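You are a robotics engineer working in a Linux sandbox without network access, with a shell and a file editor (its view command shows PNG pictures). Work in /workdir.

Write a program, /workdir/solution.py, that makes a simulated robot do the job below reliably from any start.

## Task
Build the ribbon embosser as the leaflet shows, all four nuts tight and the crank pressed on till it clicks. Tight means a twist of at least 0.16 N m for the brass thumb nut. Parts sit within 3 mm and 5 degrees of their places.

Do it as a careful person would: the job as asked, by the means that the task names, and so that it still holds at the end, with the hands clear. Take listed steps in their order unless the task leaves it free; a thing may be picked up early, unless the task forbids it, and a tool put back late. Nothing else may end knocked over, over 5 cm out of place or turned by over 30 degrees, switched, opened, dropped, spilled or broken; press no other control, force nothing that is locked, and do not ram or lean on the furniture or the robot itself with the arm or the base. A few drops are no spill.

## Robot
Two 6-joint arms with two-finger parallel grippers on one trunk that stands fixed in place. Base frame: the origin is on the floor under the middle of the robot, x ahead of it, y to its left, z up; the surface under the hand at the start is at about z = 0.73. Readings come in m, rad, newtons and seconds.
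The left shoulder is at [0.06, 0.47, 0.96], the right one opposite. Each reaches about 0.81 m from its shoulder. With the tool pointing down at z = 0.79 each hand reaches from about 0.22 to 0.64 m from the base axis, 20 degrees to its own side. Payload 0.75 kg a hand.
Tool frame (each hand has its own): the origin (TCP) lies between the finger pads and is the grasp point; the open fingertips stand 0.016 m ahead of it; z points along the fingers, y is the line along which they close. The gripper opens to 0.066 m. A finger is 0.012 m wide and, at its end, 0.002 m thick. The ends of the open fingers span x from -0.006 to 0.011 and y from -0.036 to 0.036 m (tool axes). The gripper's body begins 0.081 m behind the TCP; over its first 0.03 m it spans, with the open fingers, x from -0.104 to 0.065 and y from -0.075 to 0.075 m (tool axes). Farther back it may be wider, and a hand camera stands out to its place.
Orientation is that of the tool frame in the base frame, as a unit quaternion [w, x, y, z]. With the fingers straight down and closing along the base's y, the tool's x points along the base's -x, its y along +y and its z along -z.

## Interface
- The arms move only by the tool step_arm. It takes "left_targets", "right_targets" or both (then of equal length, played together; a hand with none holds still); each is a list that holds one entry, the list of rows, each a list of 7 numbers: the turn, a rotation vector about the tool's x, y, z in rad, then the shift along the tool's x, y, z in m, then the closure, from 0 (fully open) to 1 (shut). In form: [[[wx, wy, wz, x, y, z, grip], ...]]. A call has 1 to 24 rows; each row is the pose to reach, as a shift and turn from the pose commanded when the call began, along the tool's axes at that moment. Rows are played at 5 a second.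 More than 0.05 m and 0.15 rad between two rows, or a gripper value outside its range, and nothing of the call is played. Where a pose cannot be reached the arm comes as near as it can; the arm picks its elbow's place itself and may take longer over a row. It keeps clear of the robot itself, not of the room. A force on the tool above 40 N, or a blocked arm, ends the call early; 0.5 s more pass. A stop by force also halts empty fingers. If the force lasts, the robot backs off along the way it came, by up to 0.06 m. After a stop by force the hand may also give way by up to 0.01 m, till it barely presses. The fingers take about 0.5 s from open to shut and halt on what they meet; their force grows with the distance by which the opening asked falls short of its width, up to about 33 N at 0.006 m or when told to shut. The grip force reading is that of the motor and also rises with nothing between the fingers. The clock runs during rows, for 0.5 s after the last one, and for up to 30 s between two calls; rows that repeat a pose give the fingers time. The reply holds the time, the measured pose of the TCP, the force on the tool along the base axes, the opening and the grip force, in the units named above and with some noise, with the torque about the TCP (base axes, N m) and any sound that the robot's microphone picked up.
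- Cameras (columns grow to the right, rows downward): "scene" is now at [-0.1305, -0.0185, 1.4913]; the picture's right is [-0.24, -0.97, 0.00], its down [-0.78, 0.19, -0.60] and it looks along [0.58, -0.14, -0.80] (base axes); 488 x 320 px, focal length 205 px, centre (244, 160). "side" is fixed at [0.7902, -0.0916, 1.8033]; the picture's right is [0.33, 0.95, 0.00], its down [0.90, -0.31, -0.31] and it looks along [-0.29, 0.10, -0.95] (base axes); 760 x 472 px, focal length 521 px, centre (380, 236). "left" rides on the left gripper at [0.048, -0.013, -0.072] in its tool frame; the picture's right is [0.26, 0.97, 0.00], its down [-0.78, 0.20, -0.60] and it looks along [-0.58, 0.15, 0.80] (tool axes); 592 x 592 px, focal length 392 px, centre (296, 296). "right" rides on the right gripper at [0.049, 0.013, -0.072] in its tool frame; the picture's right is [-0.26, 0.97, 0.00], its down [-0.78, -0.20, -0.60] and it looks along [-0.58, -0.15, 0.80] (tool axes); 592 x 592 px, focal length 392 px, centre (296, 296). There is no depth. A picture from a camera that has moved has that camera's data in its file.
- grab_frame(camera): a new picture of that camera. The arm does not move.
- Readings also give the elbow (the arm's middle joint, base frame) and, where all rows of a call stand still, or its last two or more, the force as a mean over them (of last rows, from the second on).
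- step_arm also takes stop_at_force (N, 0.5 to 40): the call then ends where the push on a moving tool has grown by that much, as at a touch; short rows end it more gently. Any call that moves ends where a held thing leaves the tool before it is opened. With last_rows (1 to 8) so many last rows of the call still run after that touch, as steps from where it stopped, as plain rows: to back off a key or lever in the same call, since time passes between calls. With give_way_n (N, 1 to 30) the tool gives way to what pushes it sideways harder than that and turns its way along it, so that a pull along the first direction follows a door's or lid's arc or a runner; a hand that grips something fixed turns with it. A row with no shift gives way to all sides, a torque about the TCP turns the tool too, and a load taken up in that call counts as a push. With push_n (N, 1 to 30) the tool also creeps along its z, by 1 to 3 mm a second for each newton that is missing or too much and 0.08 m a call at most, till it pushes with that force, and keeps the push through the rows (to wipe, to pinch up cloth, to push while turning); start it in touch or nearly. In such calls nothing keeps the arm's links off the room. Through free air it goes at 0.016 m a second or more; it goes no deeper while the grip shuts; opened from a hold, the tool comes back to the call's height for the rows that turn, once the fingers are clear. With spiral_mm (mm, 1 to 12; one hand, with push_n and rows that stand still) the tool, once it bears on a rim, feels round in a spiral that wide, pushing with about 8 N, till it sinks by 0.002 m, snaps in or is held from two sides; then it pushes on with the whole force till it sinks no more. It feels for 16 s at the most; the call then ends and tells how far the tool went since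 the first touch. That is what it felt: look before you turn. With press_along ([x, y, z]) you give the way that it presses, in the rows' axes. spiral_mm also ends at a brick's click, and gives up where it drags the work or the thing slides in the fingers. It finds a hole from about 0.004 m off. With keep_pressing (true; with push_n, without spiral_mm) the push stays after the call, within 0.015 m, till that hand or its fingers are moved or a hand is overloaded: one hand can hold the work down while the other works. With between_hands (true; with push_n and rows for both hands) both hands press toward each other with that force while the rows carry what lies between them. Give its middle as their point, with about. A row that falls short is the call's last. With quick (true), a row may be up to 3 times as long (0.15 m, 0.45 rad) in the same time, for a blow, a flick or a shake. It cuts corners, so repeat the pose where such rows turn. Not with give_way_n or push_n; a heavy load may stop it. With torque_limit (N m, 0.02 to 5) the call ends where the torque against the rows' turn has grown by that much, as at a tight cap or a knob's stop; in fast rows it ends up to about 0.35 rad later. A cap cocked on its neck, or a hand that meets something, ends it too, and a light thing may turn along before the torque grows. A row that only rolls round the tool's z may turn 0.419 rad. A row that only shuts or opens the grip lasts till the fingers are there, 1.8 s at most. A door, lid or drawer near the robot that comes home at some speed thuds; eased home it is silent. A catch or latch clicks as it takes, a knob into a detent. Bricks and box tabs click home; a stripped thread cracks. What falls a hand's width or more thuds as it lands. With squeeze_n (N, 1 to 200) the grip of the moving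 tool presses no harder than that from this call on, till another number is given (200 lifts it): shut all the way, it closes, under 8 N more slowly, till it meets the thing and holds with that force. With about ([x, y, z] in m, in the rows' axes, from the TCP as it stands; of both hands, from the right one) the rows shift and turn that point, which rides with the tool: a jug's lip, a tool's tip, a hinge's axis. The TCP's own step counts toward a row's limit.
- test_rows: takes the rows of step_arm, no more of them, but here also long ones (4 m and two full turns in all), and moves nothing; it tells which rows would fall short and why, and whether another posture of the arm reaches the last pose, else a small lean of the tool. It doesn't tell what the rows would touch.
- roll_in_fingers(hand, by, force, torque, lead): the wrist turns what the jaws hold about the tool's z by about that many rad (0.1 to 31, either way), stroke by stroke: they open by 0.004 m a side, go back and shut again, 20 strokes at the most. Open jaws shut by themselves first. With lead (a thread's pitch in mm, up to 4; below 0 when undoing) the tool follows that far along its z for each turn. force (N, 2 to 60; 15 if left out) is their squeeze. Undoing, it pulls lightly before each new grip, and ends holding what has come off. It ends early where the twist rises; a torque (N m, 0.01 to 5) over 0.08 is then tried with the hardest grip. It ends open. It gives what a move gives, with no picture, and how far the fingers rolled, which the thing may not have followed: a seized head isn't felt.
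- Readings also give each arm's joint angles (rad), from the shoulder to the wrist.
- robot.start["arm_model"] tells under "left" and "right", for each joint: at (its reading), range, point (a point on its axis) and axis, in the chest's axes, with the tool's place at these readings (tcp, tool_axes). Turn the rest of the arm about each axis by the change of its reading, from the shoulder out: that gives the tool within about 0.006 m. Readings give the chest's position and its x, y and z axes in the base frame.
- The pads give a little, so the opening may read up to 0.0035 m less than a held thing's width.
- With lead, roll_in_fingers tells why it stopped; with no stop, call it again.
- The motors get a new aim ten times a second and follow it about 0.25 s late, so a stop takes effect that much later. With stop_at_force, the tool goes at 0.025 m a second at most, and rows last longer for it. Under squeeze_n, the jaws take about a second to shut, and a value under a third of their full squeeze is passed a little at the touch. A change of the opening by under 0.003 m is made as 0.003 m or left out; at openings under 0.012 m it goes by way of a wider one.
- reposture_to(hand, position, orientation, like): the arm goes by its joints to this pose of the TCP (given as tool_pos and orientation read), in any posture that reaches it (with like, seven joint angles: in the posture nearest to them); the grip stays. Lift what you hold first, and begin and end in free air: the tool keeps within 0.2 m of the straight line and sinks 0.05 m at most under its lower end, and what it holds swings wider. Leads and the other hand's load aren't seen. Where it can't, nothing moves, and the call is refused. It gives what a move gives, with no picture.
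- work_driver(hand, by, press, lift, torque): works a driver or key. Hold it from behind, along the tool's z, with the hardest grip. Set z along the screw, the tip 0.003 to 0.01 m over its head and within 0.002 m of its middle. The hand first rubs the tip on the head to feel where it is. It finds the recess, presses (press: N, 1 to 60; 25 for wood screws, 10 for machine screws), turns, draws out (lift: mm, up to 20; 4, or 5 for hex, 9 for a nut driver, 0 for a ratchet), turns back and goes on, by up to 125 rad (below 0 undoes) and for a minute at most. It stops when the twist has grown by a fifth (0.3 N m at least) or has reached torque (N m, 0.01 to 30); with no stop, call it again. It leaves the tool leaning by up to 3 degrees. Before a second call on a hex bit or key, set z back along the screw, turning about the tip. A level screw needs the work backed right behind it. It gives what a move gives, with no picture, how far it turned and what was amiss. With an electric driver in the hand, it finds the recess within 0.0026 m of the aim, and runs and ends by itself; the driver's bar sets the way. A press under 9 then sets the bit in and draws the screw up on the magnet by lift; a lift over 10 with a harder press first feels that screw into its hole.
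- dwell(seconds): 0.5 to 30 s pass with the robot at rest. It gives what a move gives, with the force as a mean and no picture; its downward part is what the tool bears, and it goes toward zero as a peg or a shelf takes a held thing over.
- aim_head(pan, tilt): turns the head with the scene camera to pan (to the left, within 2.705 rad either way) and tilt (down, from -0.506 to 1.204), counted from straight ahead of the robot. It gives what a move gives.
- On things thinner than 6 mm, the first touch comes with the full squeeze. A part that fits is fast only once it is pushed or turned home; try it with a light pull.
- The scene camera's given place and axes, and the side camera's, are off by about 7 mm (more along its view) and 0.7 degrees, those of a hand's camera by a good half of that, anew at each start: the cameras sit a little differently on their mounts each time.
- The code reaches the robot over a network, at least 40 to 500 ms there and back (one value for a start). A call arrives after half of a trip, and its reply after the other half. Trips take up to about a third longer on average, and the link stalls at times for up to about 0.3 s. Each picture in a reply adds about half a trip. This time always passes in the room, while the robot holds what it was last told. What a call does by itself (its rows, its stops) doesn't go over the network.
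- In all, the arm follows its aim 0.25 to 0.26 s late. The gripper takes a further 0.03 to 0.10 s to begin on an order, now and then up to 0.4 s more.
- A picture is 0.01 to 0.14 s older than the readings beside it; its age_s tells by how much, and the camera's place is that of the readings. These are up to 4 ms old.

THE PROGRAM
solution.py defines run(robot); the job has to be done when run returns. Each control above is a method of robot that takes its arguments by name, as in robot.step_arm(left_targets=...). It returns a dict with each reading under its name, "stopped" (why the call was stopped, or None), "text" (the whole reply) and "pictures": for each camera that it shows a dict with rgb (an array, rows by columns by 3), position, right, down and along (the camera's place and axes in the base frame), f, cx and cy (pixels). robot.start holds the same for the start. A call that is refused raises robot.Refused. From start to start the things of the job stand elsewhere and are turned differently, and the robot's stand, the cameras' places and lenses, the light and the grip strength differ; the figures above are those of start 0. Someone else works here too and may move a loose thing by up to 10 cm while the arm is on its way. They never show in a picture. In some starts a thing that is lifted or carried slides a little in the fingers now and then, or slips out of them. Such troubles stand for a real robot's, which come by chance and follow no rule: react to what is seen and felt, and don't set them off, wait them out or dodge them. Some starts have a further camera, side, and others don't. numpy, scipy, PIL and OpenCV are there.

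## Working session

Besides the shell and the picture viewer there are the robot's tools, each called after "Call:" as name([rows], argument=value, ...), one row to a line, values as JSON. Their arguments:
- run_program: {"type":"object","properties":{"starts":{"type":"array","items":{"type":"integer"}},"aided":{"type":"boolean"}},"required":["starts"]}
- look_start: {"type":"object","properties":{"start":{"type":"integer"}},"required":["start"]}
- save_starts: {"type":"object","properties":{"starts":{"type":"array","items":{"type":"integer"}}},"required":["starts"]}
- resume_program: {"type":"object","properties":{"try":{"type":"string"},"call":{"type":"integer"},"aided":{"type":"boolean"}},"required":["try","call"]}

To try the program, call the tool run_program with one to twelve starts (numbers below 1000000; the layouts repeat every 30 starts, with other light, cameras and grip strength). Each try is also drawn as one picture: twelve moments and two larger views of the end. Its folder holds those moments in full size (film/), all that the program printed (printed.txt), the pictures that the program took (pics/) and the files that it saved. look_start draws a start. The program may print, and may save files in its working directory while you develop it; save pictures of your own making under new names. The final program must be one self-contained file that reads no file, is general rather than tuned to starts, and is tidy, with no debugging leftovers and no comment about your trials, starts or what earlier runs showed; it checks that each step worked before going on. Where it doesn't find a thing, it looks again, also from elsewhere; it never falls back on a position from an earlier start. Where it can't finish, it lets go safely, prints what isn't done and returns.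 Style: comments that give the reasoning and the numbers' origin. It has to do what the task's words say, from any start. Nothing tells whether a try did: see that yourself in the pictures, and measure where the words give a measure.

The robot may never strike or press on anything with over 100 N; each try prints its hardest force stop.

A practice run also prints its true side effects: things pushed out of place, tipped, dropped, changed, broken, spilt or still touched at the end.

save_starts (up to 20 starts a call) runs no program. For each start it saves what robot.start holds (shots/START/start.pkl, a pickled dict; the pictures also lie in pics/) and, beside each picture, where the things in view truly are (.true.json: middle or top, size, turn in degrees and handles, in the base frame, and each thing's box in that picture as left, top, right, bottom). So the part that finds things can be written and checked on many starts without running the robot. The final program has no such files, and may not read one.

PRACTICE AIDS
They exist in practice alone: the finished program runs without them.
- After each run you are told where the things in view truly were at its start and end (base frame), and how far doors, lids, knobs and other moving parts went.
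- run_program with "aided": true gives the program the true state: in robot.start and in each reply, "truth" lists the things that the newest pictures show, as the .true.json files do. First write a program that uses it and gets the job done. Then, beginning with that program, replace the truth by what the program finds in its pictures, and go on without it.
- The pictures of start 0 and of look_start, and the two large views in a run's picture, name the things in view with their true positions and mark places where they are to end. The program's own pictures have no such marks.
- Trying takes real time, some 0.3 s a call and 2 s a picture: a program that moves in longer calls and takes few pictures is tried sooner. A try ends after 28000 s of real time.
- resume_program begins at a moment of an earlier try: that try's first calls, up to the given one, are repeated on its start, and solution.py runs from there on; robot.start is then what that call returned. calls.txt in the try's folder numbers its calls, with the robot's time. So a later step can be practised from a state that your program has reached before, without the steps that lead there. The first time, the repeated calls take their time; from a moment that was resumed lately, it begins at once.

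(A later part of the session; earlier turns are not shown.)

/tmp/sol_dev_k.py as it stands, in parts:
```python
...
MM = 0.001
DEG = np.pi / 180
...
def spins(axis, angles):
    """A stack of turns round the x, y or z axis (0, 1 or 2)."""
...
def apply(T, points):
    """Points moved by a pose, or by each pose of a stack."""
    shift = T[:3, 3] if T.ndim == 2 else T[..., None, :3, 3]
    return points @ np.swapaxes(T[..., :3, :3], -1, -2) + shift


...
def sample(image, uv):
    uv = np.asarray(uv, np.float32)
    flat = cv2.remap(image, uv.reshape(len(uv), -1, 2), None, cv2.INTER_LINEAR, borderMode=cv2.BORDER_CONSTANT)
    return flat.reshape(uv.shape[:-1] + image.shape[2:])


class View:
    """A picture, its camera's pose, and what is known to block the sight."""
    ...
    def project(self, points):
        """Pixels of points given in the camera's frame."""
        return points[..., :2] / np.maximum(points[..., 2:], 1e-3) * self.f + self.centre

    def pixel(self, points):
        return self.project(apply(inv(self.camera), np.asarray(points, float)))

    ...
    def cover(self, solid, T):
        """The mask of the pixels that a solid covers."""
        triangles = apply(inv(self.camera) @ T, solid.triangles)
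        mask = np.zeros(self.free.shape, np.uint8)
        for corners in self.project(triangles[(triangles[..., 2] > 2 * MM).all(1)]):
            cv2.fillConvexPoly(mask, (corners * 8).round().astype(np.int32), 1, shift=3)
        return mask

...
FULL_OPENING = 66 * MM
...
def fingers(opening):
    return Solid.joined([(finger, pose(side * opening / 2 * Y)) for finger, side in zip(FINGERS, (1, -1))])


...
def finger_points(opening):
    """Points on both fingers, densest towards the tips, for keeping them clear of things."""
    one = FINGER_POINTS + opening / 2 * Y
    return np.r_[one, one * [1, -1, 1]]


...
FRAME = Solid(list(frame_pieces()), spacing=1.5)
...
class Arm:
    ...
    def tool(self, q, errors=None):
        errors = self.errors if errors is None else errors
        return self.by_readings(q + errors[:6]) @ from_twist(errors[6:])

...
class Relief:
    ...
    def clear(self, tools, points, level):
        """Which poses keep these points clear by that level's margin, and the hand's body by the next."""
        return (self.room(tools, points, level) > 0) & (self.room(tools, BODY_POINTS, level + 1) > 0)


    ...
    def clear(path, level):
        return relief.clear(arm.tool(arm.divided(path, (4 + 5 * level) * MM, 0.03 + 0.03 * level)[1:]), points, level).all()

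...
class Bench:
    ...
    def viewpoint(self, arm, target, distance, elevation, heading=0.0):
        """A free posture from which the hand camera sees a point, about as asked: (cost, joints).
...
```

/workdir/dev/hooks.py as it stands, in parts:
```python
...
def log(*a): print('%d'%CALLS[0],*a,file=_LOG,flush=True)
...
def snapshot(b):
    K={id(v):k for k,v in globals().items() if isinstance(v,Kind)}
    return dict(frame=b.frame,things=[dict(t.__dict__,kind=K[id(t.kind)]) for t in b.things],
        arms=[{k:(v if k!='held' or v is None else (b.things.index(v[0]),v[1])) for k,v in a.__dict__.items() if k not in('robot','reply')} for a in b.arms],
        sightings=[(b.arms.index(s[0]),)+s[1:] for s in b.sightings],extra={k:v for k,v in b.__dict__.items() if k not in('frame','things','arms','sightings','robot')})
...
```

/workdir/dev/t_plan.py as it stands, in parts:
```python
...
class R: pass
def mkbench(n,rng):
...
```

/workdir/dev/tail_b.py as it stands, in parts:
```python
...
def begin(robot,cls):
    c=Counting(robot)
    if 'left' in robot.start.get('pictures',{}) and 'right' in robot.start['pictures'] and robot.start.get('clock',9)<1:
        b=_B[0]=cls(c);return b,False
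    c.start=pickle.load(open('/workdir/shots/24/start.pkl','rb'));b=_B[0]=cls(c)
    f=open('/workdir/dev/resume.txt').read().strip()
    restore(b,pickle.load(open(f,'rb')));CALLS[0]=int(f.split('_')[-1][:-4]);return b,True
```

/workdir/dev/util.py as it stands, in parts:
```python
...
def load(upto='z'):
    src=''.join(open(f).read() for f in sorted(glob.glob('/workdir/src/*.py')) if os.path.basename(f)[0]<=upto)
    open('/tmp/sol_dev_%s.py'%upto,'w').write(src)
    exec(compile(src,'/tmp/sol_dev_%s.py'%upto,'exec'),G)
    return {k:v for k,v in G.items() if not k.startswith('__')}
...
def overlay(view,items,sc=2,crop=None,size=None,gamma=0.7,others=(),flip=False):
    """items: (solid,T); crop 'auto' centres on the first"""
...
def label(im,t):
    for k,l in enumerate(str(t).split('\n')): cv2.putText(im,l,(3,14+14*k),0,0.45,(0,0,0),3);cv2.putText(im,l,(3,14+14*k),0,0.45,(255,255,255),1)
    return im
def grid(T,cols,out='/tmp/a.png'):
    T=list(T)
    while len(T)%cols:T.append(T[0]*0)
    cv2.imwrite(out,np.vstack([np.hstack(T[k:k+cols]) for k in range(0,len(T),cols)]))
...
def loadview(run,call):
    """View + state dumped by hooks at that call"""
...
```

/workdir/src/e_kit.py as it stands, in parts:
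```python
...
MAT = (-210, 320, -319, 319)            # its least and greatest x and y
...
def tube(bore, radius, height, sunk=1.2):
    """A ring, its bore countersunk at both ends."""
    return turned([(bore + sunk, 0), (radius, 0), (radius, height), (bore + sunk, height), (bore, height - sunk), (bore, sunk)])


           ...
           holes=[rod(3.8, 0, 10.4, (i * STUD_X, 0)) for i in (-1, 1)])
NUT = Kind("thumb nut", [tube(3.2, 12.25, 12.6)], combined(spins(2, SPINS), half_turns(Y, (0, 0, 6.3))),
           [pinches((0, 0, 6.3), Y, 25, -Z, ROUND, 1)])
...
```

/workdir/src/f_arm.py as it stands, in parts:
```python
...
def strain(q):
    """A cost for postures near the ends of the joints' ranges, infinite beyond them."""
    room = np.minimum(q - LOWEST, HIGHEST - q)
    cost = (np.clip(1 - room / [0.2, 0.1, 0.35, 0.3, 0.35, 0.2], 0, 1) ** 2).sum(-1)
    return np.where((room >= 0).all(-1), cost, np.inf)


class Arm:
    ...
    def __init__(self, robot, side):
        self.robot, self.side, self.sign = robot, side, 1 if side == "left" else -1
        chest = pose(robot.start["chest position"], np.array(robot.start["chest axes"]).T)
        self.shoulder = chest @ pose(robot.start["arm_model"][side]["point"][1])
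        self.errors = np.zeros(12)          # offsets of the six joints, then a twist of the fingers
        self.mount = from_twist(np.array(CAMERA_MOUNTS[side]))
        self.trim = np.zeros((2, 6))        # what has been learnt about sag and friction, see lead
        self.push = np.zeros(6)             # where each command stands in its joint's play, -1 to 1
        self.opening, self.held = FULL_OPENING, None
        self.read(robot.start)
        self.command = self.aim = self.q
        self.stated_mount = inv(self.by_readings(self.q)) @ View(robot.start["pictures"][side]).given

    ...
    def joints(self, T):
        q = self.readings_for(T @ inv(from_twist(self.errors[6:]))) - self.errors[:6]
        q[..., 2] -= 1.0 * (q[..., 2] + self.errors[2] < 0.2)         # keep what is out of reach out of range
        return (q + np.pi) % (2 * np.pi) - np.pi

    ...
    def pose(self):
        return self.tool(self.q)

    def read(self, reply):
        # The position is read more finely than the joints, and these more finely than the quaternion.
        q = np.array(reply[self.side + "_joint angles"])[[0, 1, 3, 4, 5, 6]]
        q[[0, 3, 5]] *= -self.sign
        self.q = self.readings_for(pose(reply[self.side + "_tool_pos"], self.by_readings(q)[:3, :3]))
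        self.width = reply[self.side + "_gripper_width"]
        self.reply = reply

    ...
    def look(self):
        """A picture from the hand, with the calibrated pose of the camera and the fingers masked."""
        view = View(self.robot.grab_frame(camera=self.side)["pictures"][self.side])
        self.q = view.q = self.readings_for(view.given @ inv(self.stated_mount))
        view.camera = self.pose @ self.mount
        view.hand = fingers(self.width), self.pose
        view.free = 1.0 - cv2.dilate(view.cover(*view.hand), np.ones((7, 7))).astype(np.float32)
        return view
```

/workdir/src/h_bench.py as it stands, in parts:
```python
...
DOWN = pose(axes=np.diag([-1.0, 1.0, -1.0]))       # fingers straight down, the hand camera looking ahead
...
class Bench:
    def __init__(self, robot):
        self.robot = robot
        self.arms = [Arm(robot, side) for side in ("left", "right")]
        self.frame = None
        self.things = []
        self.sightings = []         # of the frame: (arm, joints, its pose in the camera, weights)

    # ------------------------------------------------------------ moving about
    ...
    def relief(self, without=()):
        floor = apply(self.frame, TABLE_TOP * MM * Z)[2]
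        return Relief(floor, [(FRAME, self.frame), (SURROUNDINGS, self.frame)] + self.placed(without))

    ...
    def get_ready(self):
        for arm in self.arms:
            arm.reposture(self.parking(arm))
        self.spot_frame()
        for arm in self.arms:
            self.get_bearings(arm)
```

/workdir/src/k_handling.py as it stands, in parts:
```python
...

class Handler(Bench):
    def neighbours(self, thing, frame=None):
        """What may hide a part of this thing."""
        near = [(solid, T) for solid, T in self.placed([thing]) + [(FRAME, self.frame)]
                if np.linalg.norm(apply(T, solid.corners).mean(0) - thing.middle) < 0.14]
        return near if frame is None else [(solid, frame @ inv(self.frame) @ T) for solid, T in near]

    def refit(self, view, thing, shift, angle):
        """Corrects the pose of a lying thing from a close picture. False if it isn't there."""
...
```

View /tmp/a.png

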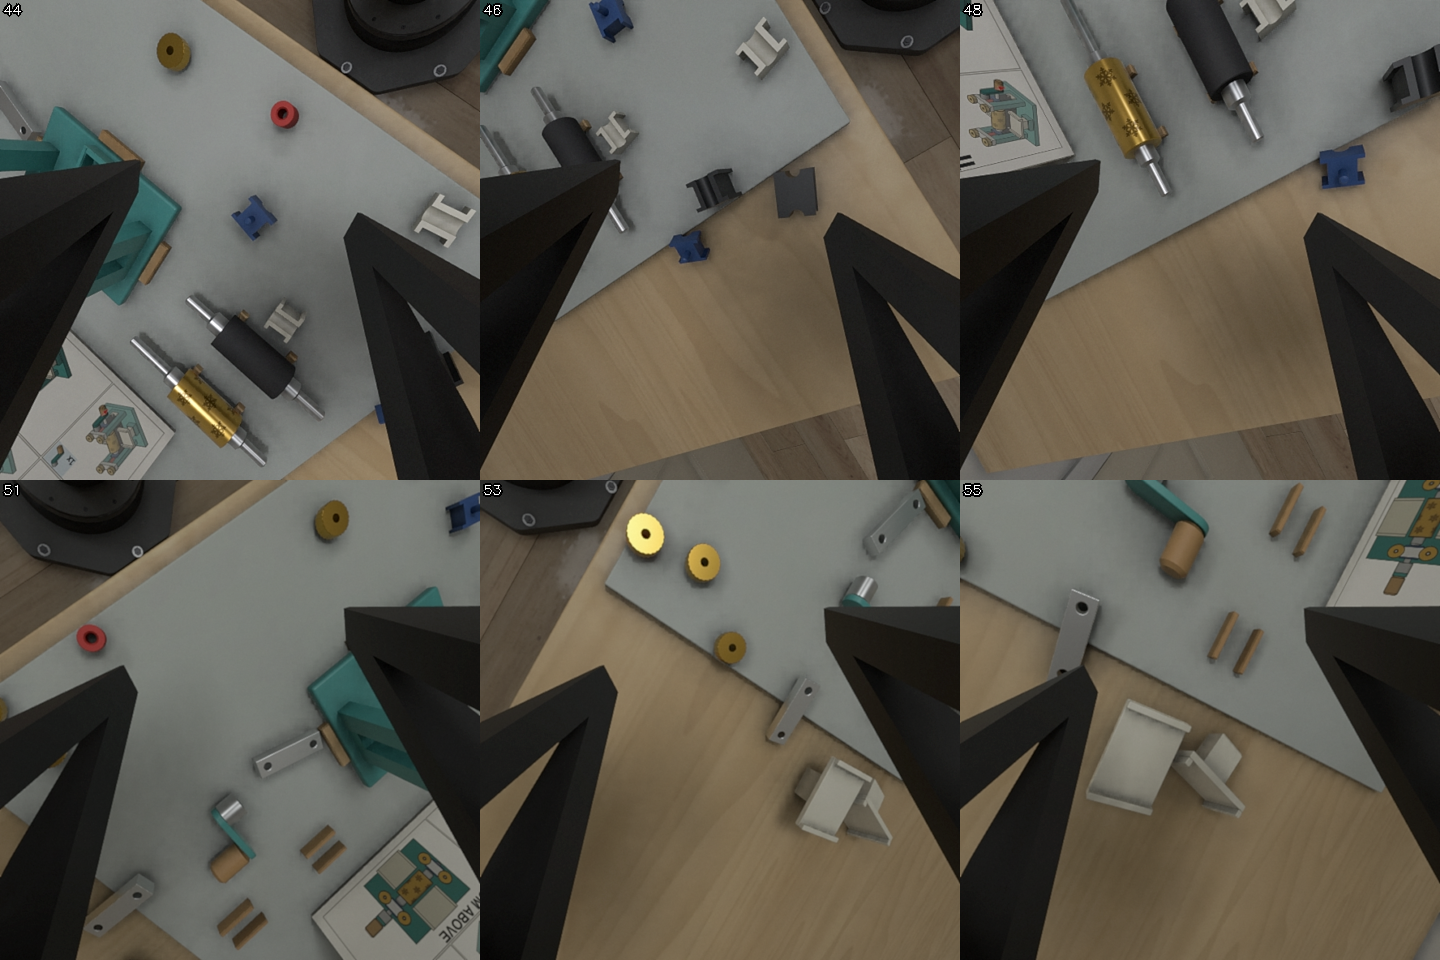

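```bash
cd /workdir/dev; export OMP_NUM_THREADS=1; cat > t_cov.py <<'EOF'
from t_plan import *
P=[];odd=[]
for n in range(30):
    tr=json.load(open('/workdir/shots/%d/pics/000_scene.true.json'%n));tr=tr['things'] if isinstance(tr,dict) else tr
    c=np.array([t for t in tr if t['name']=='black plain roller'][0]['centre'])+[.006,-.212,0];c[2]=.7396
    for t in tr:
        p=(np.array(t['centre'])-c)*1e3;P.append(p)
        if t['name'] not in K: print('other',n,t['name'])
        if 'roller' not in t['name'] and t['tilt']>2:
            e=min(p[0]+210,319-abs(p[1]));odd.append('%d:%s t%d e%d z%d'%(n,t['name'].split()[-2][:3]+t['name'].split()[-1][:3],t['tilt'],e,p[2]))
print('; '.join(odd));P=np.array(P)
im=np.full((620,1000,3),255,np.uint8)
for p in P: cv2.circle(im,(int(500-p[1]),int(330-p[0])),3,(0,0,0),-1)
cv2.rectangle(im,(500-319,330-320),(500+319,330+210),(255,0,0));cv2.rectangle(im,(500-82,330-65),(500+82,330+65),(0,150,0))
# coverage of candidate target lists
L=[(-140,60),(-130,250),(30,190),(20,340)];R=[(-140,-70),(-130,-270),(40,-190),(50,-380)]
for n in (24,0,1):
    b=mkbench(n,np.random.default_rng(0));b.things=[];cnt=np.zeros(len(P));G_=apply(b.frame,P*MM)
    for a,T in zip(b.arms,(L,R)):
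        for p in T:
            cost,q=b.viewpoint(a,apply(b.frame,np.r_[p,0]*MM),0.29,75*DEG)
            if q is None: print('none',p);continue
            v=View(b.robot.start['pictures'][a.side]);v.camera=a.tool(q)@a.mount
            free=(1-np.maximum(v.cover(fingers(0.066),a.tool(q)),v.cover(FRAME,b.frame)*0));free[[0,-1]]=0;free[:,[0,-1]]=0
            d=cv2.distanceTransform(free,cv2.DIST_L2,3);cnt+=sample(d,v.pixel(G_))>30
    print(n,b.frame[:2,3],[int((cnt==k).sum()) for k in range(5)],P[cnt==0][:12,:2].round().astype(int).tolist())
cv2.imwrite('/tmp/a.png',im)
EOF
python3 t_cov.py
```

```text
0:midbea t90 e-23 z2; 0:uppbea t26 e-17 z7; 0:bribar t15 e-4 z4; 0:feetab t69 e-47 z8; 1:lowbea t27 e-14 z1; 3:lowbea t28 e-8 z3; 4:lowbea t28 e-13 z2; 5:midbea t90 e-30 z2; 5:thunut t23 e-12 z0; 6:bufspr t90 e-25 z-1; 6:thunut t90 e-15 z2; 8:midbea t90 e-26 z2; 9:lowbea t27 e-13 z2; 9:midbea t90 e-28 z4; 9:feetab t69 e-69 z8; 10:lowbea t23 e-9 z3; 11:uppbea t23 e-14 z7; 13:midbea t25 e-11 z13; 13:bufspr t90 e-18 z-1; 13:midbea t90 e-21 z2; 13:feetab t69 e-63 z8; 14:feetab t69 e-40 z8; 15:lowbea t26 e-16 z1; 17:midbea t90 e-29 z2; 17:feetab t60 e-49 z15; 17:thunut t26 e-11 z0; 18:lowbea t24 e-8 z4; 20:bufspr t90 e-18 z-1; 20:midbea t90 e-19 z2; 21:midbea t90 e-27 z2; 22:lowbea t26 e-10 z3; 23:lowbea t30 e-6 z4; 25:uppbea t27 e-2 z8; 26:midbea t20 e-20 z11; 26:bribar t17 e-10 z2; 27:feetab t69 e-60 z8; 28:midbea t90 e-39 z2; 28:feetab t60 e-58 z15
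24 [ 0.46 -0.05] [13, 204, 116, 127, 19] [[-207, 164], [-98, 327], [-187, -8], [-191, 187], [-206, -2], [-185, -10], [-209, -9], [-196, 5], [-192, 183], [-185, -11], [-204, 12], [-204, 173]]
0 [0.56 0.  ] [15, 167, 183, 49, 36] [[-98, 327], [-145, 143], [-179, 144], [-176, 132], [-139, 156], [-143, 162], [-143, 146], [-147, 150], [-109, 330], [-178, 178], [-113, 346], [-163, 176]]
1 [ 0.56 -0.1 ] [10, 190, 151, 99, 0] [[-145, 143], [-179, 144], [-139, 156], [-143, 162], [-143, 146], [-147, 150], [-178, 178], [-102, -133], [-163, 176], [-144, 167]]
```

View /tmp/a.png

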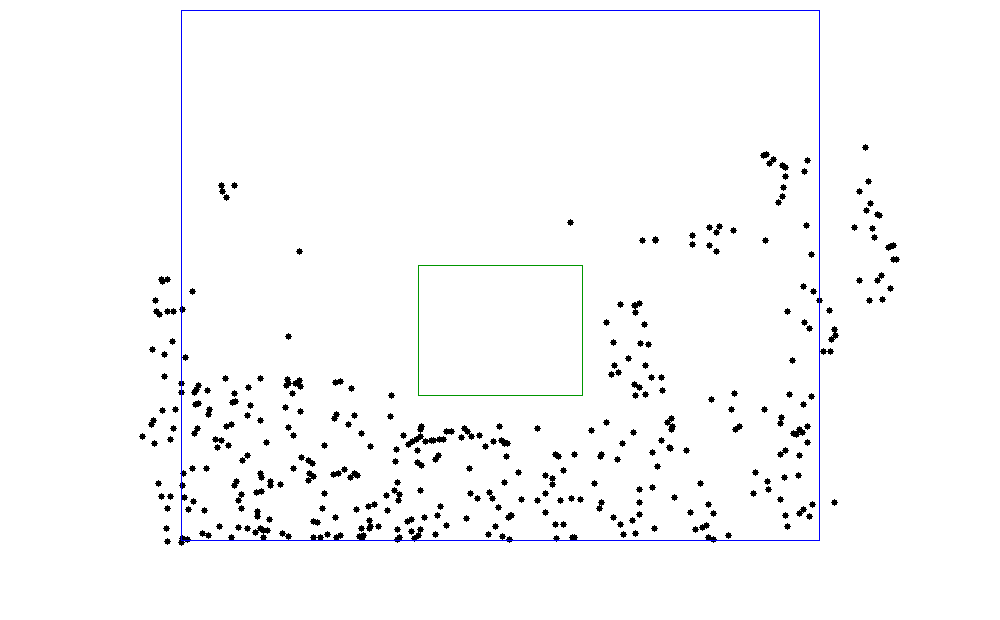

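```bash
cd /workdir; export OMP_NUM_THREADS=1; cat > src/j_survey.py <<'EOF'


# ---------------------------------------------------------------- finding the loose parts

# Places to look at, in the frame's coordinates: the mat and a hand's width beside it, less frame and leaflet.
CELLS = np.array([(x, y, 0) for x in range(MAT[0], 200, 20) for y in range(MAT[2] - 100, MAT[3] + 101, 20)
                  if (abs(x) > 75 or abs(y) > 90) and (x < 145 or abs(y) > 215)]) * MM


def well_seen(view, cameras, points, blocked):
    """Which points cameras like this view's see steeply, from near, and well inside the unblocked picture."""
    margin = cv2.distanceTransform(np.pad(1 - blocked[1:-1, 1:-1], 1).astype(np.uint8), cv2.DIST_L2, 3)
    rays = points - cameras[:, None, :3, 3]
    p, distance = rays @ cameras[:, :3, :3], np.linalg.norm(rays, axis=-1)
    return ((sample(margin, view.project(p)) * p[..., 2] / view.f > 22 * MM) & (distance < 0.38)
            & (-rays[..., 2] > np.sin(48 * DEG) * distance))


class Surveyor(Bench):
    def overlook(self, arm, need):
        """Takes the picture that shows most of the cells in need of a look, and lessens their need.

        Returns None where little is to be gained.
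        """
        cells, view = apply(self.frame, CELLS), arm.last_view
        swivel, lean, roll, height = self.dice.uniform([-1, 0, -2.5, 0.17], [1, 0.7, 2.5, 0.23], (2500, 4)).T
        places = cells[self.dice.choice(len(cells), len(roll), p=need / need.sum())] + np.outer(height, Z)
        toward = places - arm.shoulder[:3, 3]
        tools = spins(2, np.arctan2(toward[:, 1], toward[:, 0]) + swivel) @ spins(1, -lean) @ DOWN @ spins(2, roll)
        tools[:, :3, 3] = places - np.c_[((tools @ arm.mount)[:, :2, 2] * height[:, None]), np.zeros(len(roll))]
        q = arm.joints(tools)
        good = (strain(q) < 0.7) & self.relief().clear(tools, finger_points(FULL_OPENING)[::4], 2)
        if not good.any():
            return None
        q, cameras = q[good], tools[good] @ arm.mount
        gain = well_seen(view, cameras, cells, view.cover(fingers(FULL_OPENING), view.hand[1])) @ need
        best = np.argmax(gain * (1 - 0.03 * np.abs(q - arm.q).sum(1)))
        if gain[best] < 12:
            return None
        arm.opening = FULL_OPENING
        self.travel(arm, q[best])
        view = arm.look()
        need[well_seen(view, view.camera[None], cells, np.maximum(1 - view.free, view.cover(FRAME, self.frame)))[0]] *= 0.1
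        return view
EOF
python3 - <<'EOF'
import re
s=open('/workdir/src/f_arm.py').read()
s=s.replace("""        self.opening, self.held = FULL_OPENING, None
""","""        self.opening, self.held, self.last_view = FULL_OPENING, None, None
""").replace("""np.ones((7, 7))).astype(np.float32)
        return view""","""np.ones((7, 7))).astype(np.float32)
        self.last_view = view
        return view""")
open('/workdir/src/f_arm.py','w').write(s)
s=open('/workdir/src/h_bench.py').read()
s=s.replace("""        self.things = []
""","""        self.things = []
        self.dice = np.random.default_rng(0)
""")
open('/workdir/src/h_bench.py','w').write(s)
s=open('/workdir/src/e_kit.py').read()
s=s.replace("tube(3.2, 12.25, 12.6)]","tube(3.2, 12.25, 12.6, sunk=0.1)]")
open('/workdir/src/e_kit.py','w').write(s)
s=open('/workdir/src/k_handling.py').read()
s=s.replace("class Handler(Bench)","class Handler(Surveyor)")
open('/workdir/src/k_handling.py','w').write(s)
s=open('/workdir/dev/hooks.py').read()
s=s.replace("not in('robot','reply')","not in('robot','reply','last_view')")
open('/workdir/dev/hooks.py','w').write(s)
EOF
cat > dev/tail_x.py <<'EOF'
def run(robot):
    import resource
    b,resumed=begin(robot,Handler)
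    b.get_ready()
    for a in b.arms:
        need=np.where(CELLS[:,1]*a.sign>-0.01,1.0,1e-6)
        for k in range(7):
            v=b.overlook(a,need)
            if v is None: break
            log('SURVEY',round(need.sum(),1),int((need>0.5).sum()))
    log('cpu',time.process_time(),'MB',resource.getrusage(0).ru_maxrss/1e3)
EOF
dev/build.sh dev/hooks.py dev/tail_b.py dev/tail_x.py; cat > dev/t_ov.py <<'EOF'
from t_plan import *
globals().update(load('j'))
v=loadview('013_start0',55)
r=R();r.start=pickle.load(open('/workdir/shots/0/start.pkl','rb'));b=Surveyor(r);b.frame=v.frame
for a in b.arms:
    def travel(arm,q): arm.q=q
    def look(a=a):
        w=View(r.start['pictures'][a.side]);w.camera=a.pose@a.mount;w.hand=fingers(.066),a.pose;w.free=1.-w.cover(*w.hand).astype(np.float32);a.last_view=w;return w
    b.travel=travel;a.look=look;look()
    need=np.where(CELLS[:,1]*a.sign>-0.01,1.0,1e-6);print(need.sum())
    for k in range(7):
        t=time.time();w=b.overlook(a,need)
        if w is None: break
        print(a.side,round(need.sum(),1),(need>.5).sum(),a.pose[:3,3],round(time.time()-t,2))
EOF
cd dev; python3 t_ov.py
```

```text
built 1593 lines
368.00037900000007
left 205.1 187 [0.42 0.2  0.96] 0.28
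left 92.2 64 [0.63 0.19 0.95] 0.17
left 55.7 33 [0.45 0.07 0.95] 0.16
left 35.5 22 [0.6  0.25 0.97] 0.16
left 23.9 14 [0.36 0.08 0.95] 0.18
left 19.7 11 [0.51 0.03 0.94] 0.16
389.000358
right 235.1 218 [ 0.48 -0.23  0.95] 0.17
right 157.6 138 [ 0.34 -0.27  0.94] 0.16
right 93.0 72 [ 0.59 -0.17  0.92] 0.16
right 59.7 38 [ 0.42 -0.1   0.96] 0.18
right 33.7 17 [ 0.67 -0.22  0.96] 0.16
right 28.9 16 [ 0.53 -0.12  0.94] 0.21
right 15.6 9 [ 0.4  -0.24  0.97] 0.18
```

Call:
run_program(starts=[35,66,103,137,170,206,238,249], aided=true)

```text
start 35: the program ran to its end; ended at 153 s after 71 calls; force stops 0; side effects: none; picture: runs/023_start35/film.png
truly, at the start (base frame, m): white lower bearing middle [0.404, 0.212, 0.746], turned -98.0 degrees; black middle bearing middle [0.394, 0.266, 0.756], turned -29.0 degrees; blue upper bearing middle [0.344, -0.004, 0.752], turned -18.0 degrees; red buffer spring middle [0.281, 0.132, 0.749], turned -84.0 degrees; bridge bar middle [0.287, -0.037, 0.744], turned 35.0 degrees; feed table middle [0.547, -0.155, 0.764], turned -90.0 degrees; white lower bearing middle [0.325, 0.083, 0.746], turned -150.0 degrees; black middle bearing middle [0.363, 0.349, 0.742], turned -109.0 degrees; blue upper bearing middle [0.318, 0.156, 0.752], turned -90.0 degrees; red buffer spring middle [0.3, -0.152, 0.749], turned 163.0 degrees; bridge bar middle [0.365, -0.106, 0.744], turned -3.0 degrees; feed table middle [0.6, -0.283, 0.764], turned -88.0 degrees; black plain roller middle [0.451, 0.212, 0.756], turned 0.0 degrees; brass pattern roller middle [0.536, 0.201, 0.756], turned 0.0 degrees; brass thumb nut middle [0.448, -0.331, 0.739], turned -121.0 degrees; brass thumb nut middle [0.283, -0.312, 0.745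], turned 79.0 degrees
truly, at the end (base frame, m): white lower bearing middle [0.404, 0.212, 0.746], turned -98.0 degrees; black middle bearing middle [0.394, 0.266, 0.756], turned -29.0 degrees; blue upper bearing middle [0.344, -0.004, 0.752], turned -18.0 degrees; red buffer spring middle [0.281, 0.132, 0.749], turned -84.0 degrees; bridge bar middle [0.287, -0.037, 0.744], turned 35.0 degrees; feed table middle [0.547, -0.155, 0.764], turned -90.0 degrees; white lower bearing middle [0.325, 0.083, 0.746], turned -150.0 degrees; black middle bearing middle [0.363, 0.349, 0.742], turned -109.0 degrees; blue upper bearing middle [0.318, 0.156, 0.752], turned -90.0 degrees; bridge bar middle [0.365, -0.106, 0.744], turned -3.0 degrees; feed table middle [0.6, -0.283, 0.764], turned -88.0 degrees; black plain roller middle [0.451, 0.212, 0.756], turned 0.0 degrees; brass pattern roller middle [0.536, 0.201, 0.756], turned 0.0 degrees; brass thumb nut middle [0.448, -0.331, 0.739], turned -121.0 degrees; brass thumb nut middle [0.283, -0.312, 0.745], turned 79.0 degrees; brass thumb nut middle [0.381, -0.218, 0.745], turned 78.0 degrees

start 66: the program ran to its end; ended at 144 s after 74 calls; force stops 0; side effects: none; picture: runs/023_start66/film.png
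truly, at the start (base frame, m): white lower bearing middle [0.296, 0.239, 0.746], turned -139.0 degrees; black middle bearing middle [0.29, 0.316, 0.756], turned -166.0 degrees; blue upper bearing middle [0.348, 0.061, 0.752], turned -32.0 degrees; red buffer spring middle [0.399, 0.149, 0.749], turned -52.0 degrees; bridge bar middle [0.378, -0.231, 0.744], turned -170.0 degrees; feed table middle [0.547, -0.155, 0.764], turned -90.0 degrees; white lower bearing middle [0.378, 0.291, 0.746], turned -179.0 degrees; black middle bearing middle [0.315, -0.018, 0.756], turned 1.0 degrees; blue upper bearing middle [0.294, 0.03, 0.752], turned -68.0 degrees; red buffer spring middle [0.476, 0.344, 0.738], turned -6.0 degrees; bridge bar middle [0.332, -0.299, 0.744], turned 0.0 degrees; feed table middle [0.487, -0.369, 0.755], turned -49.0 degrees; black plain roller middle [0.451, 0.212, 0.756], turned 0.0 degrees; brass pattern roller middle [0.536, 0.201, 0.756], turned 0.0 degrees; brass thumb nut middle [0.285, -0.334, 0.742], turned 171.0 degrees; brass thumb nut middle [0.256, 0.089, 0.745], turned 18.0 degrees
truly, at the end (base frame, m): white lower bearing middle [0.296, 0.239, 0.746], turned -139.0 degrees; black middle bearing middle [0.29, 0.316, 0.756], turned -166.0 degrees; blue upper bearing middle [0.348, 0.061, 0.752], turned -32.0 degrees; red buffer spring middle [0.399, 0.149, 0.749], turned -52.0 degrees; bridge bar middle [0.378, -0.231, 0.744], turned -170.0 degrees; feed table middle [0.547, -0.155, 0.764], turned -90.0 degrees; white lower bearing middle [0.378, 0.291, 0.746], turned -179.0 degrees; black middle bearing middle [0.315, -0.018, 0.756], turned 1.0 degrees; blue upper bearing middle [0.294, 0.03, 0.752], turned -68.0 degrees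; red buffer spring middle [0.476, 0.344, 0.738], turned -6.0 degrees; bridge bar middle [0.332, -0.299, 0.744], turned 0.0 degrees; feed table middle [0.487, -0.369, 0.755], turned -49.0 degrees; black plain roller middle [0.451, 0.212, 0.756], turned 0.0 degrees; brass pattern roller middle [0.536, 0.201, 0.756], turned 0.0 degrees; brass thumb nut middle [0.285, -0.334, 0.742], turned 171.0 degrees; brass thumb nut middle [0.256, 0.089, 0.745], turned 18.0 degrees

start 103: the program ran to its end; ended at 121 s after 66 calls; force stops 0; side effects: none; picture: runs/023_start103/film.png
truly, at the start (base frame, m): white lower bearing middle [0.419, -0.019, 0.746], turned -37.0 degrees; black middle bearing middle [0.448, 0.28, 0.753], turned 38.0 degrees; blue upper bearing middle [0.696, 0.228, 0.752], turned 171.0 degrees; red buffer spring middle [0.606, 0.288, 0.738], turned 165.0 degrees; bridge bar middle [0.469, 0.116, 0.744], turned -24.0 degrees; feed table middle [0.728, -0.323, 0.764], turned -170.0 degrees; white lower bearing middle [0.472, 0.203, 0.746], turned 144.0 degrees; black middle bearing middle [0.573, 0.291, 0.742], turned -175.0 degrees; blue upper bearing middle [0.405, 0.053, 0.752], turned 128.0 degrees; red buffer spring middle [0.427, 0.142, 0.749], turned 90.0 degrees; bridge bar middle [0.433, -0.105, 0.744], turned 93.0 degrees; feed table middle [0.588, -0.432, 0.748], turned 6.0 degrees; black plain roller middle [0.551, 0.162, 0.756], turned 0.0 degrees; brass pattern roller middle [0.636, 0.151, 0.756], turned 0.0 degrees; brass thumb nut middle [0.5, -0.189, 0.745], turned 65.0 degrees; brass thumb nut middle [0.458, -0.349, 0.745], turned -65.0 degrees
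truly, at the end (base frame, m): white lower bearing middle [0.419, -0.019, 0.746], turned -37.0 degrees; black middle bearing middle [0.448, 0.28, 0.753], turned 38.0 degrees; blue upper bearing middle [0.696, 0.228, 0.752], turned 171.0 degrees; red buffer spring middle [0.606, 0.288, 0.738], turned 165.0 degrees; bridge bar middle [0.469, 0.116, 0.744], turned -24.0 degrees; feed table middle [0.728, -0.323, 0.764], turned -170.0 degrees; white lower bearing middle [0.472, 0.203, 0.746], turned 144.0 degrees; black middle bearing middle [0.573, 0.291, 0.742], turned -175.0 degrees; blue upper bearing middle [0.405, 0.053, 0.752], turned 128.0 degrees; red buffer spring middle [0.427, 0.142, 0.749], turned 90.0 degrees; bridge bar middle [0.433, -0.105, 0.744], turned 93.0 degrees; feed table middle [0.588, -0.432, 0.748], turned 6.0 degrees; black plain roller middle [0.551, 0.162, 0.756], turned 0.0 degrees; brass pattern roller middle [0.636, 0.151, 0.756], turned 0.0 degrees; brass thumb nut middle [0.5, -0.189, 0.745], turned 65.0 degrees; brass thumb nut middle [0.458, -0.349, 0.745], turned -65.0 degrees

start 137: the program ran to its end; ended at 143 s after 71 calls; force stops 0; side effects: none; picture: runs/023_start137/film.png
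truly, at the start (base frame, m): white lower bearing middle [0.376, 0.243, 0.746], turned -64.0 degrees; black middle bearing middle [0.538, 0.348, 0.742], turned -62.0 degrees; blue upper bearing middle [0.493, -0.145, 0.752], turned -75.0 degrees; red buffer spring middle [0.461, 0.274, 0.749], turned 66.0 degrees; bridge bar middle [0.412, -0.045, 0.744], turned -90.0 degrees; feed table middle [0.707, -0.368, 0.755], turned 104.0 degrees; white lower bearing middle [0.361, 0.005, 0.746], turned 24.0 degrees; black middle bearing middle [0.365, 0.183, 0.756], turned -108.0 degrees; blue upper bearing middle [0.476, 0.2, 0.752], turned -154.0 degrees; red buffer spring middle [0.455, -0.133, 0.749], turned 90.0 degrees; bridge bar middle [0.443, 0.092, 0.744], turned -52.0 degrees; feed table middle [0.599, -0.39, 0.755], turned 95.0 degrees; black plain roller middle [0.551, 0.212, 0.756], turned 0.0 degrees; brass pattern roller middle [0.636, 0.201, 0.756], turned 0.0 degrees; brass thumb nut middle [0.536, -0.33, 0.739], turned 127.0 degrees; brass thumb nut middle [0.41, -0.284, 0.745], turned 16.0 degrees
truly, at the end (base frame, m): white lower bearing middle [0.376, 0.243, 0.746], turned -64.0 degrees; black middle bearing middle [0.538, 0.348, 0.742], turned -62.0 degrees; blue upper bearing middle [0.493, -0.145, 0.752], turned -75.0 degrees; red buffer spring middle [0.461, 0.274, 0.749], turned 66.0 degrees; bridge bar middle [0.412, -0.045, 0.744], turned -90.0 degrees; feed table middle [0.707, -0.368, 0.755], turned 104.0 degrees; white lower bearing middle [0.361, 0.005, 0.746], turned 24.0 degrees; black middle bearing middle [0.365, 0.183, 0.756], turned -108.0 degrees; blue upper bearing middle [0.476, 0.2, 0.752], turned -154.0 degrees; red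 buffer spring middle [0.455, -0.133, 0.749], turned 90.0 degrees; bridge bar middle [0.443, 0.092, 0.744], turned -52.0 degrees; feed table middle [0.599, -0.39, 0.755], turned 95.0 degrees; black plain roller middle [0.551, 0.212, 0.756], turned 0.0 degrees; brass pattern roller middle [0.636, 0.201, 0.756], turned 0.0 degrees; brass thumb nut middle [0.536, -0.33, 0.739], turned 127.0 degrees; brass thumb nut middle [0.41, -0.284, 0.745], turned 16.0 degrees

start 170: the program ran to its end; ended at 150 s after 74 calls; force stops 0; side effects: none; picture: runs/023_start170/film.png
truly, at the start (base frame, m): white lower bearing middle [0.345, -0.039, 0.746], turned -55.0 degrees; black middle bearing middle [0.407, -0.141, 0.756], turned -73.0 degrees; blue upper bearing middle [0.421, 0.06, 0.752], turned -100.0 degrees; red buffer spring middle [0.427, 0.288, 0.738], turned 180.0 degrees; bridge bar middle [0.369, 0.157, 0.744], turned -5.0 degrees; feed table middle [0.611, -0.269, 0.764], turned -95.0 degrees; white lower bearing middle [0.3, 0.137, 0.746], turned 166.0 degrees; black middle bearing middle [0.557, 0.289, 0.742], turned 86.0 degrees; blue upper bearing middle [0.313, -0.105, 0.752], turned 116.0 degrees; red buffer spring middle [0.335, -0.151, 0.749], turned 100.0 degrees; bridge bar middle [0.362, -0.348, 0.744], turned 10.0 degrees; feed table middle [0.561, -0.431, 0.755], turned -31.0 degrees; black plain roller middle [0.501, 0.162, 0.756], turned 0.0 degrees; brass pattern roller middle [0.586, 0.151, 0.756], turned 0.0 degrees; brass thumb nut middle [0.387, -0.236, 0.745], turned 174.0 degrees; brass thumb nut middle [0.495, -0.163, 0.745], turned 60.0 degrees
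truly, at the end (base frame, m): white lower bearing middle [0.345, -0.039, 0.746], turned -55.0 degrees; black middle bearing middle [0.407, -0.141, 0.756], turned -73.0 degrees; blue upper bearing middle [0.421, 0.06, 0.752], turned -100.0 degrees; red buffer spring middle [0.427, 0.288, 0.738], turned 180.0 degrees; bridge bar middle [0.369, 0.157, 0.744], turned -5.0 degrees; feed table middle [0.611, -0.269, 0.764], turned -95.0 degrees; white lower bearing middle [0.3, 0.137, 0.746], turned 166.0 degrees; black middle bearing middle [0.557, 0.289, 0.742], turned 86.0 degrees; blue upper bearing middle [0.313, -0.105, 0.752], turned 116.0 degrees; red buffer spring middle [0.335, -0.151, 0.749], turned 100.0 degrees; bridge bar middle [0.362, -0.348, 0.744], turned 10.0 degrees; feed table middle [0.561, -0.431, 0.755], turned -31.0 degrees; black plain roller middle [0.501, 0.162, 0.756], turned 0.0 degrees; brass pattern roller middle [0.586, 0.151, 0.756], turned 0.0 degrees; brass thumb nut middle [0.387, -0.236, 0.745], turned 174.0 degrees; brass thumb nut middle [0.495, -0.163, 0.745], turned 60.0 degrees

start 206: the program ran to its end; ended at 143 s after 73 calls; force stops 0; side effects: none; picture: runs/023_start206/film.png
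truly, at the start (base frame, m): white lower bearing middle [0.314, 0.24, 0.746], turned -91.0 degrees; black middle bearing middle [0.291, 0.339, 0.751], turned -173.0 degrees; blue upper bearing middle [0.344, -0.007, 0.752], turned -172.0 degrees; red buffer spring middle [0.268, 0.231, 0.749], turned 127.0 degrees; bridge bar middle [0.476, -0.329, 0.742], turned 118.0 degrees; feed table middle [0.542, -0.209, 0.764], turned -4.0 degrees; white lower bearing middle [0.359, 0.303, 0.746], turned 95.0 degrees; black middle bearing middle [0.317, -0.063, 0.756], turned 4.0 degrees; blue upper bearing middle [0.365, -0.167, 0.752], turned 129.0 degrees; red buffer spring middle [0.363, 0.152, 0.749], turned 148.0 degrees; bridge bar middle [0.391, -0.311, 0.744], turned 24.0 degrees; feed table middle [0.627, -0.307, 0.764], turned -62.0 degrees; black plain roller middle [0.451, 0.212, 0.756], turned 0.0 degrees; brass pattern roller middle [0.536, 0.201, 0.756], turned 0.0 degrees; brass thumb nut middle [0.304, -0.2, 0.745], turned 108.0 degrees; brass thumb nut middle [0.475, -0.135, 0.745], turned 128.0 degrees
truly, at the end (base frame, m): white lower bearing middle [0.314, 0.24, 0.746], turned -91.0 degrees; black middle bearing middle [0.291, 0.339, 0.751], turned -173.0 degrees; blue upper bearing middle [0.344, -0.007, 0.752], turned -172.0 degrees; red buffer spring middle [0.268, 0.231, 0.749], turned 127.0 degrees; bridge bar middle [0.476, -0.329, 0.742], turned 118.0 degrees; feed table middle [0.542, -0.209, 0.764], turned -4.0 degrees; white lower bearing middle [0.359, 0.303, 0.746], turned 95.0 degrees; black middle bearing middle [0.317, -0.063, 0.756], turned 4.0 degrees; blue upper bearing middle [0.365, -0.167, 0.752], turned 129.0 degrees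; red buffer spring middle [0.363, 0.152, 0.749], turned 148.0 degrees; bridge bar middle [0.391, -0.311, 0.744], turned 24.0 degrees; feed table middle [0.627, -0.307, 0.764], turned -62.0 degrees; black plain roller middle [0.451, 0.212, 0.756], turned 0.0 degrees; brass pattern roller middle [0.536, 0.201, 0.756], turned 0.0 degrees; brass thumb nut middle [0.304, -0.2, 0.745], turned 108.0 degrees; brass thumb nut middle [0.475, -0.135, 0.745], turned 128.0 degrees

start 238: the program ran to its end; ended at 131 s after 74 calls; force stops 0; side effects: none; picture: runs/023_start238/film.png
truly, at the start (base frame, m): white lower bearing middle [0.426, 0.005, 0.746], turned -7.0 degrees; black middle bearing middle [0.451, 0.258, 0.742], turned -82.0 degrees; blue upper bearing middle [0.359, 0.14, 0.752], turned 0.0 degrees; red buffer spring middle [0.565, -0.206, 0.749], turned 165.0 degrees; bridge bar middle [0.359, 0.031, 0.744], turned -2.0 degrees; feed table middle [0.643, -0.292, 0.764], turned -7.0 degrees; white lower bearing middle [0.447, 0.179, 0.746], turned 117.0 degrees; black middle bearing middle [0.498, 0.204, 0.756], turned -145.0 degrees; blue upper bearing middle [0.442, 0.076, 0.752], turned 113.0 degrees; red buffer spring middle [0.409, -0.152, 0.749], turned -9.0 degrees; bridge bar middle [0.375, -0.29, 0.744], turned -127.0 degrees; feed table middle [0.673, -0.477, 0.755], turned 96.0 degrees; black plain roller middle [0.551, 0.112, 0.756], turned 0.0 degrees; brass pattern roller middle [0.636, 0.101, 0.756], turned 0.0 degrees; brass thumb nut middle [0.456, -0.046, 0.745], turned 99.0 degrees; brass thumb nut middle [0.445, -0.407, 0.745], turned -5.0 degrees
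truly, at the end (base frame, m): white lower bearing middle [0.426, 0.005, 0.746], turned -7.0 degrees; black middle bearing middle [0.451, 0.258, 0.742], turned -82.0 degrees; blue upper bearing middle [0.359, 0.14, 0.752], turned 0.0 degrees; red buffer spring middle [0.565, -0.206, 0.749], turned 165.0 degrees; bridge bar middle [0.359, 0.031, 0.744], turned -2.0 degrees; feed table middle [0.643, -0.292, 0.764], turned -7.0 degrees; white lower bearing middle [0.447, 0.179, 0.746], turned 117.0 degrees; black middle bearing middle [0.498, 0.204, 0.756], turned -145.0 degrees; blue upper bearing middle [0.442, 0.076, 0.752], turned 113.0 degrees; red buffer spring middle [0.409, -0.152, 0.749], turned -9.0 degrees; bridge bar middle [0.375, -0.29, 0.744], turned -127.0 degrees; feed table middle [0.673, -0.477, 0.755], turned 96.0 degrees; black plain roller middle [0.551, 0.112, 0.756], turned 0.0 degrees; brass pattern roller middle [0.636, 0.101, 0.756], turned 0.0 degrees; brass thumb nut middle [0.456, -0.046, 0.745], turned 99.0 degrees; brass thumb nut middle [0.445, -0.407, 0.745], turned -5.0 degrees

start 249: the program ran to its end; ended at 158 s after 72 calls; force stops 0; side effects: none; picture: runs/023_start249/film.png
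truly, at the start (base frame, m): white lower bearing middle [0.347, 0.017, 0.746], turned 55.0 degrees; black middle bearing middle [0.314, 0.112, 0.756], turned -72.0 degrees; blue upper bearing middle [0.373, 0.114, 0.752], turned -84.0 degrees; red buffer spring middle [0.261, 0.231, 0.749], turned -51.0 degrees; bridge bar middle [0.312, -0.095, 0.744], turned -90.0 degrees; feed table middle [0.565, -0.12, 0.764], turned 95.0 degrees; white lower bearing middle [0.508, 0.283, 0.742], turned 142.0 degrees; black middle bearing middle [0.367, 0.297, 0.744], turned -11.0 degrees; blue upper bearing middle [0.358, -0.221, 0.752], turned 32.0 degrees; red buffer spring middle [0.41, -0.211, 0.749], turned 32.0 degrees; bridge bar middle [0.272, 0.013, 0.744], turned 170.0 degrees; feed table middle [0.54, -0.438, 0.748], turned 172.0 degrees; black plain roller middle [0.451, 0.162, 0.756], turned 0.0 degrees; brass pattern roller middle [0.536, 0.151, 0.756], turned 0.0 degrees; brass thumb nut middle [0.306, -0.317, 0.745], turned 72.0 degrees; brass thumb nut middle [0.261, -0.337, 0.745], turned -111.0 degrees
truly, at the end (base frame, m): white lower bearing middle [0.347, 0.017, 0.746], turned 55.0 degrees; black middle bearing middle [0.314, 0.112, 0.756], turned -72.0 degrees; red buffer spring middle [0.261, 0.231, 0.749], turned -51.0 degrees; bridge bar middle [0.312, -0.095, 0.744], turned -90.0 degrees; feed table middle [0.565, -0.12, 0.764], turned 95.0 degrees; white lower bearing middle [0.508, 0.283, 0.742], turned 142.0 degrees; black middle bearing middle [0.367, 0.297, 0.744], turned -11.0 degrees; blue upper bearing middle [0.358, -0.221, 0.752], turned 32.0 degrees; red buffer spring middle [0.41, -0.211, 0.749], turned 32.0 degrees; bridge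 bar middle [0.272, 0.013, 0.744], turned 170.0 degrees; feed table middle [0.54, -0.438, 0.748], turned 172.0 degrees; black plain roller middle [0.451, 0.162, 0.756], turned 0.0 degrees; brass pattern roller middle [0.536, 0.151, 0.756], turned 0.0 degrees; brass thumb nut middle [0.306, -0.317, 0.745], turned 72.0 degrees; brass thumb nut middle [0.261, -0.337, 0.745], turned -111.0 degrees; brass thumb nut middle [0.461, -0.18, 0.745], turned -52.0 degrees
```

```bash
cd /workdir; for d in runs/023*; do echo $d $(stat -c %y $d/solution.py | cut -c12-19) $(stat -c %y $d/log.txt | cut -c12-19) $(grep -c SURVEY $d/log.txt) $(tail -1 $d/log.txt); done; cd dev;  cat > v5.py <<'EOF'
from util import *
globals().update(load('k'))
T=[]
for run in sorted(glob.glob('/workdir/runs/023*')):
    calls=[int(l.split()[0]) for l in open('%s/log.txt'%run) if 'SURVEY' in l]
    for c in (calls[0],calls[-5]): T.append(label(overlay(loadview(run,c),[],size=370,gamma=1),'%s %d'%(run[-3:],c)))
grid(T,4)
EOF
OMP_NUM_THREADS=1 python3 v5.py
```

```text
runs/023_start103 14:30:04 14:31:34 10 66 cpu 12.880625951 MB 341.544
runs/023_start137 14:30:03 14:31:44 12 71 cpu 14.130849028 MB 353.56
runs/023_start170 14:29:52 14:31:38 14 74 cpu 14.11987715 MB 353.88
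runs/023_start206 14:29:52 14:31:36 13 73 cpu 13.863425602 MB 370.592
runs/023_start238 14:29:52 14:31:30 14 74 cpu 14.337156309 MB 349.264
runs/023_start249 14:30:04 14:31:52 12 72 cpu 14.19691106 MB 370.708
runs/023_start35 14:30:04 14:31:51 13 71 cpu 14.456440731 MB 365.036
runs/023_start66 14:29:53 14:31:38 13 74 cpu 14.425927938 MB 355.872
```

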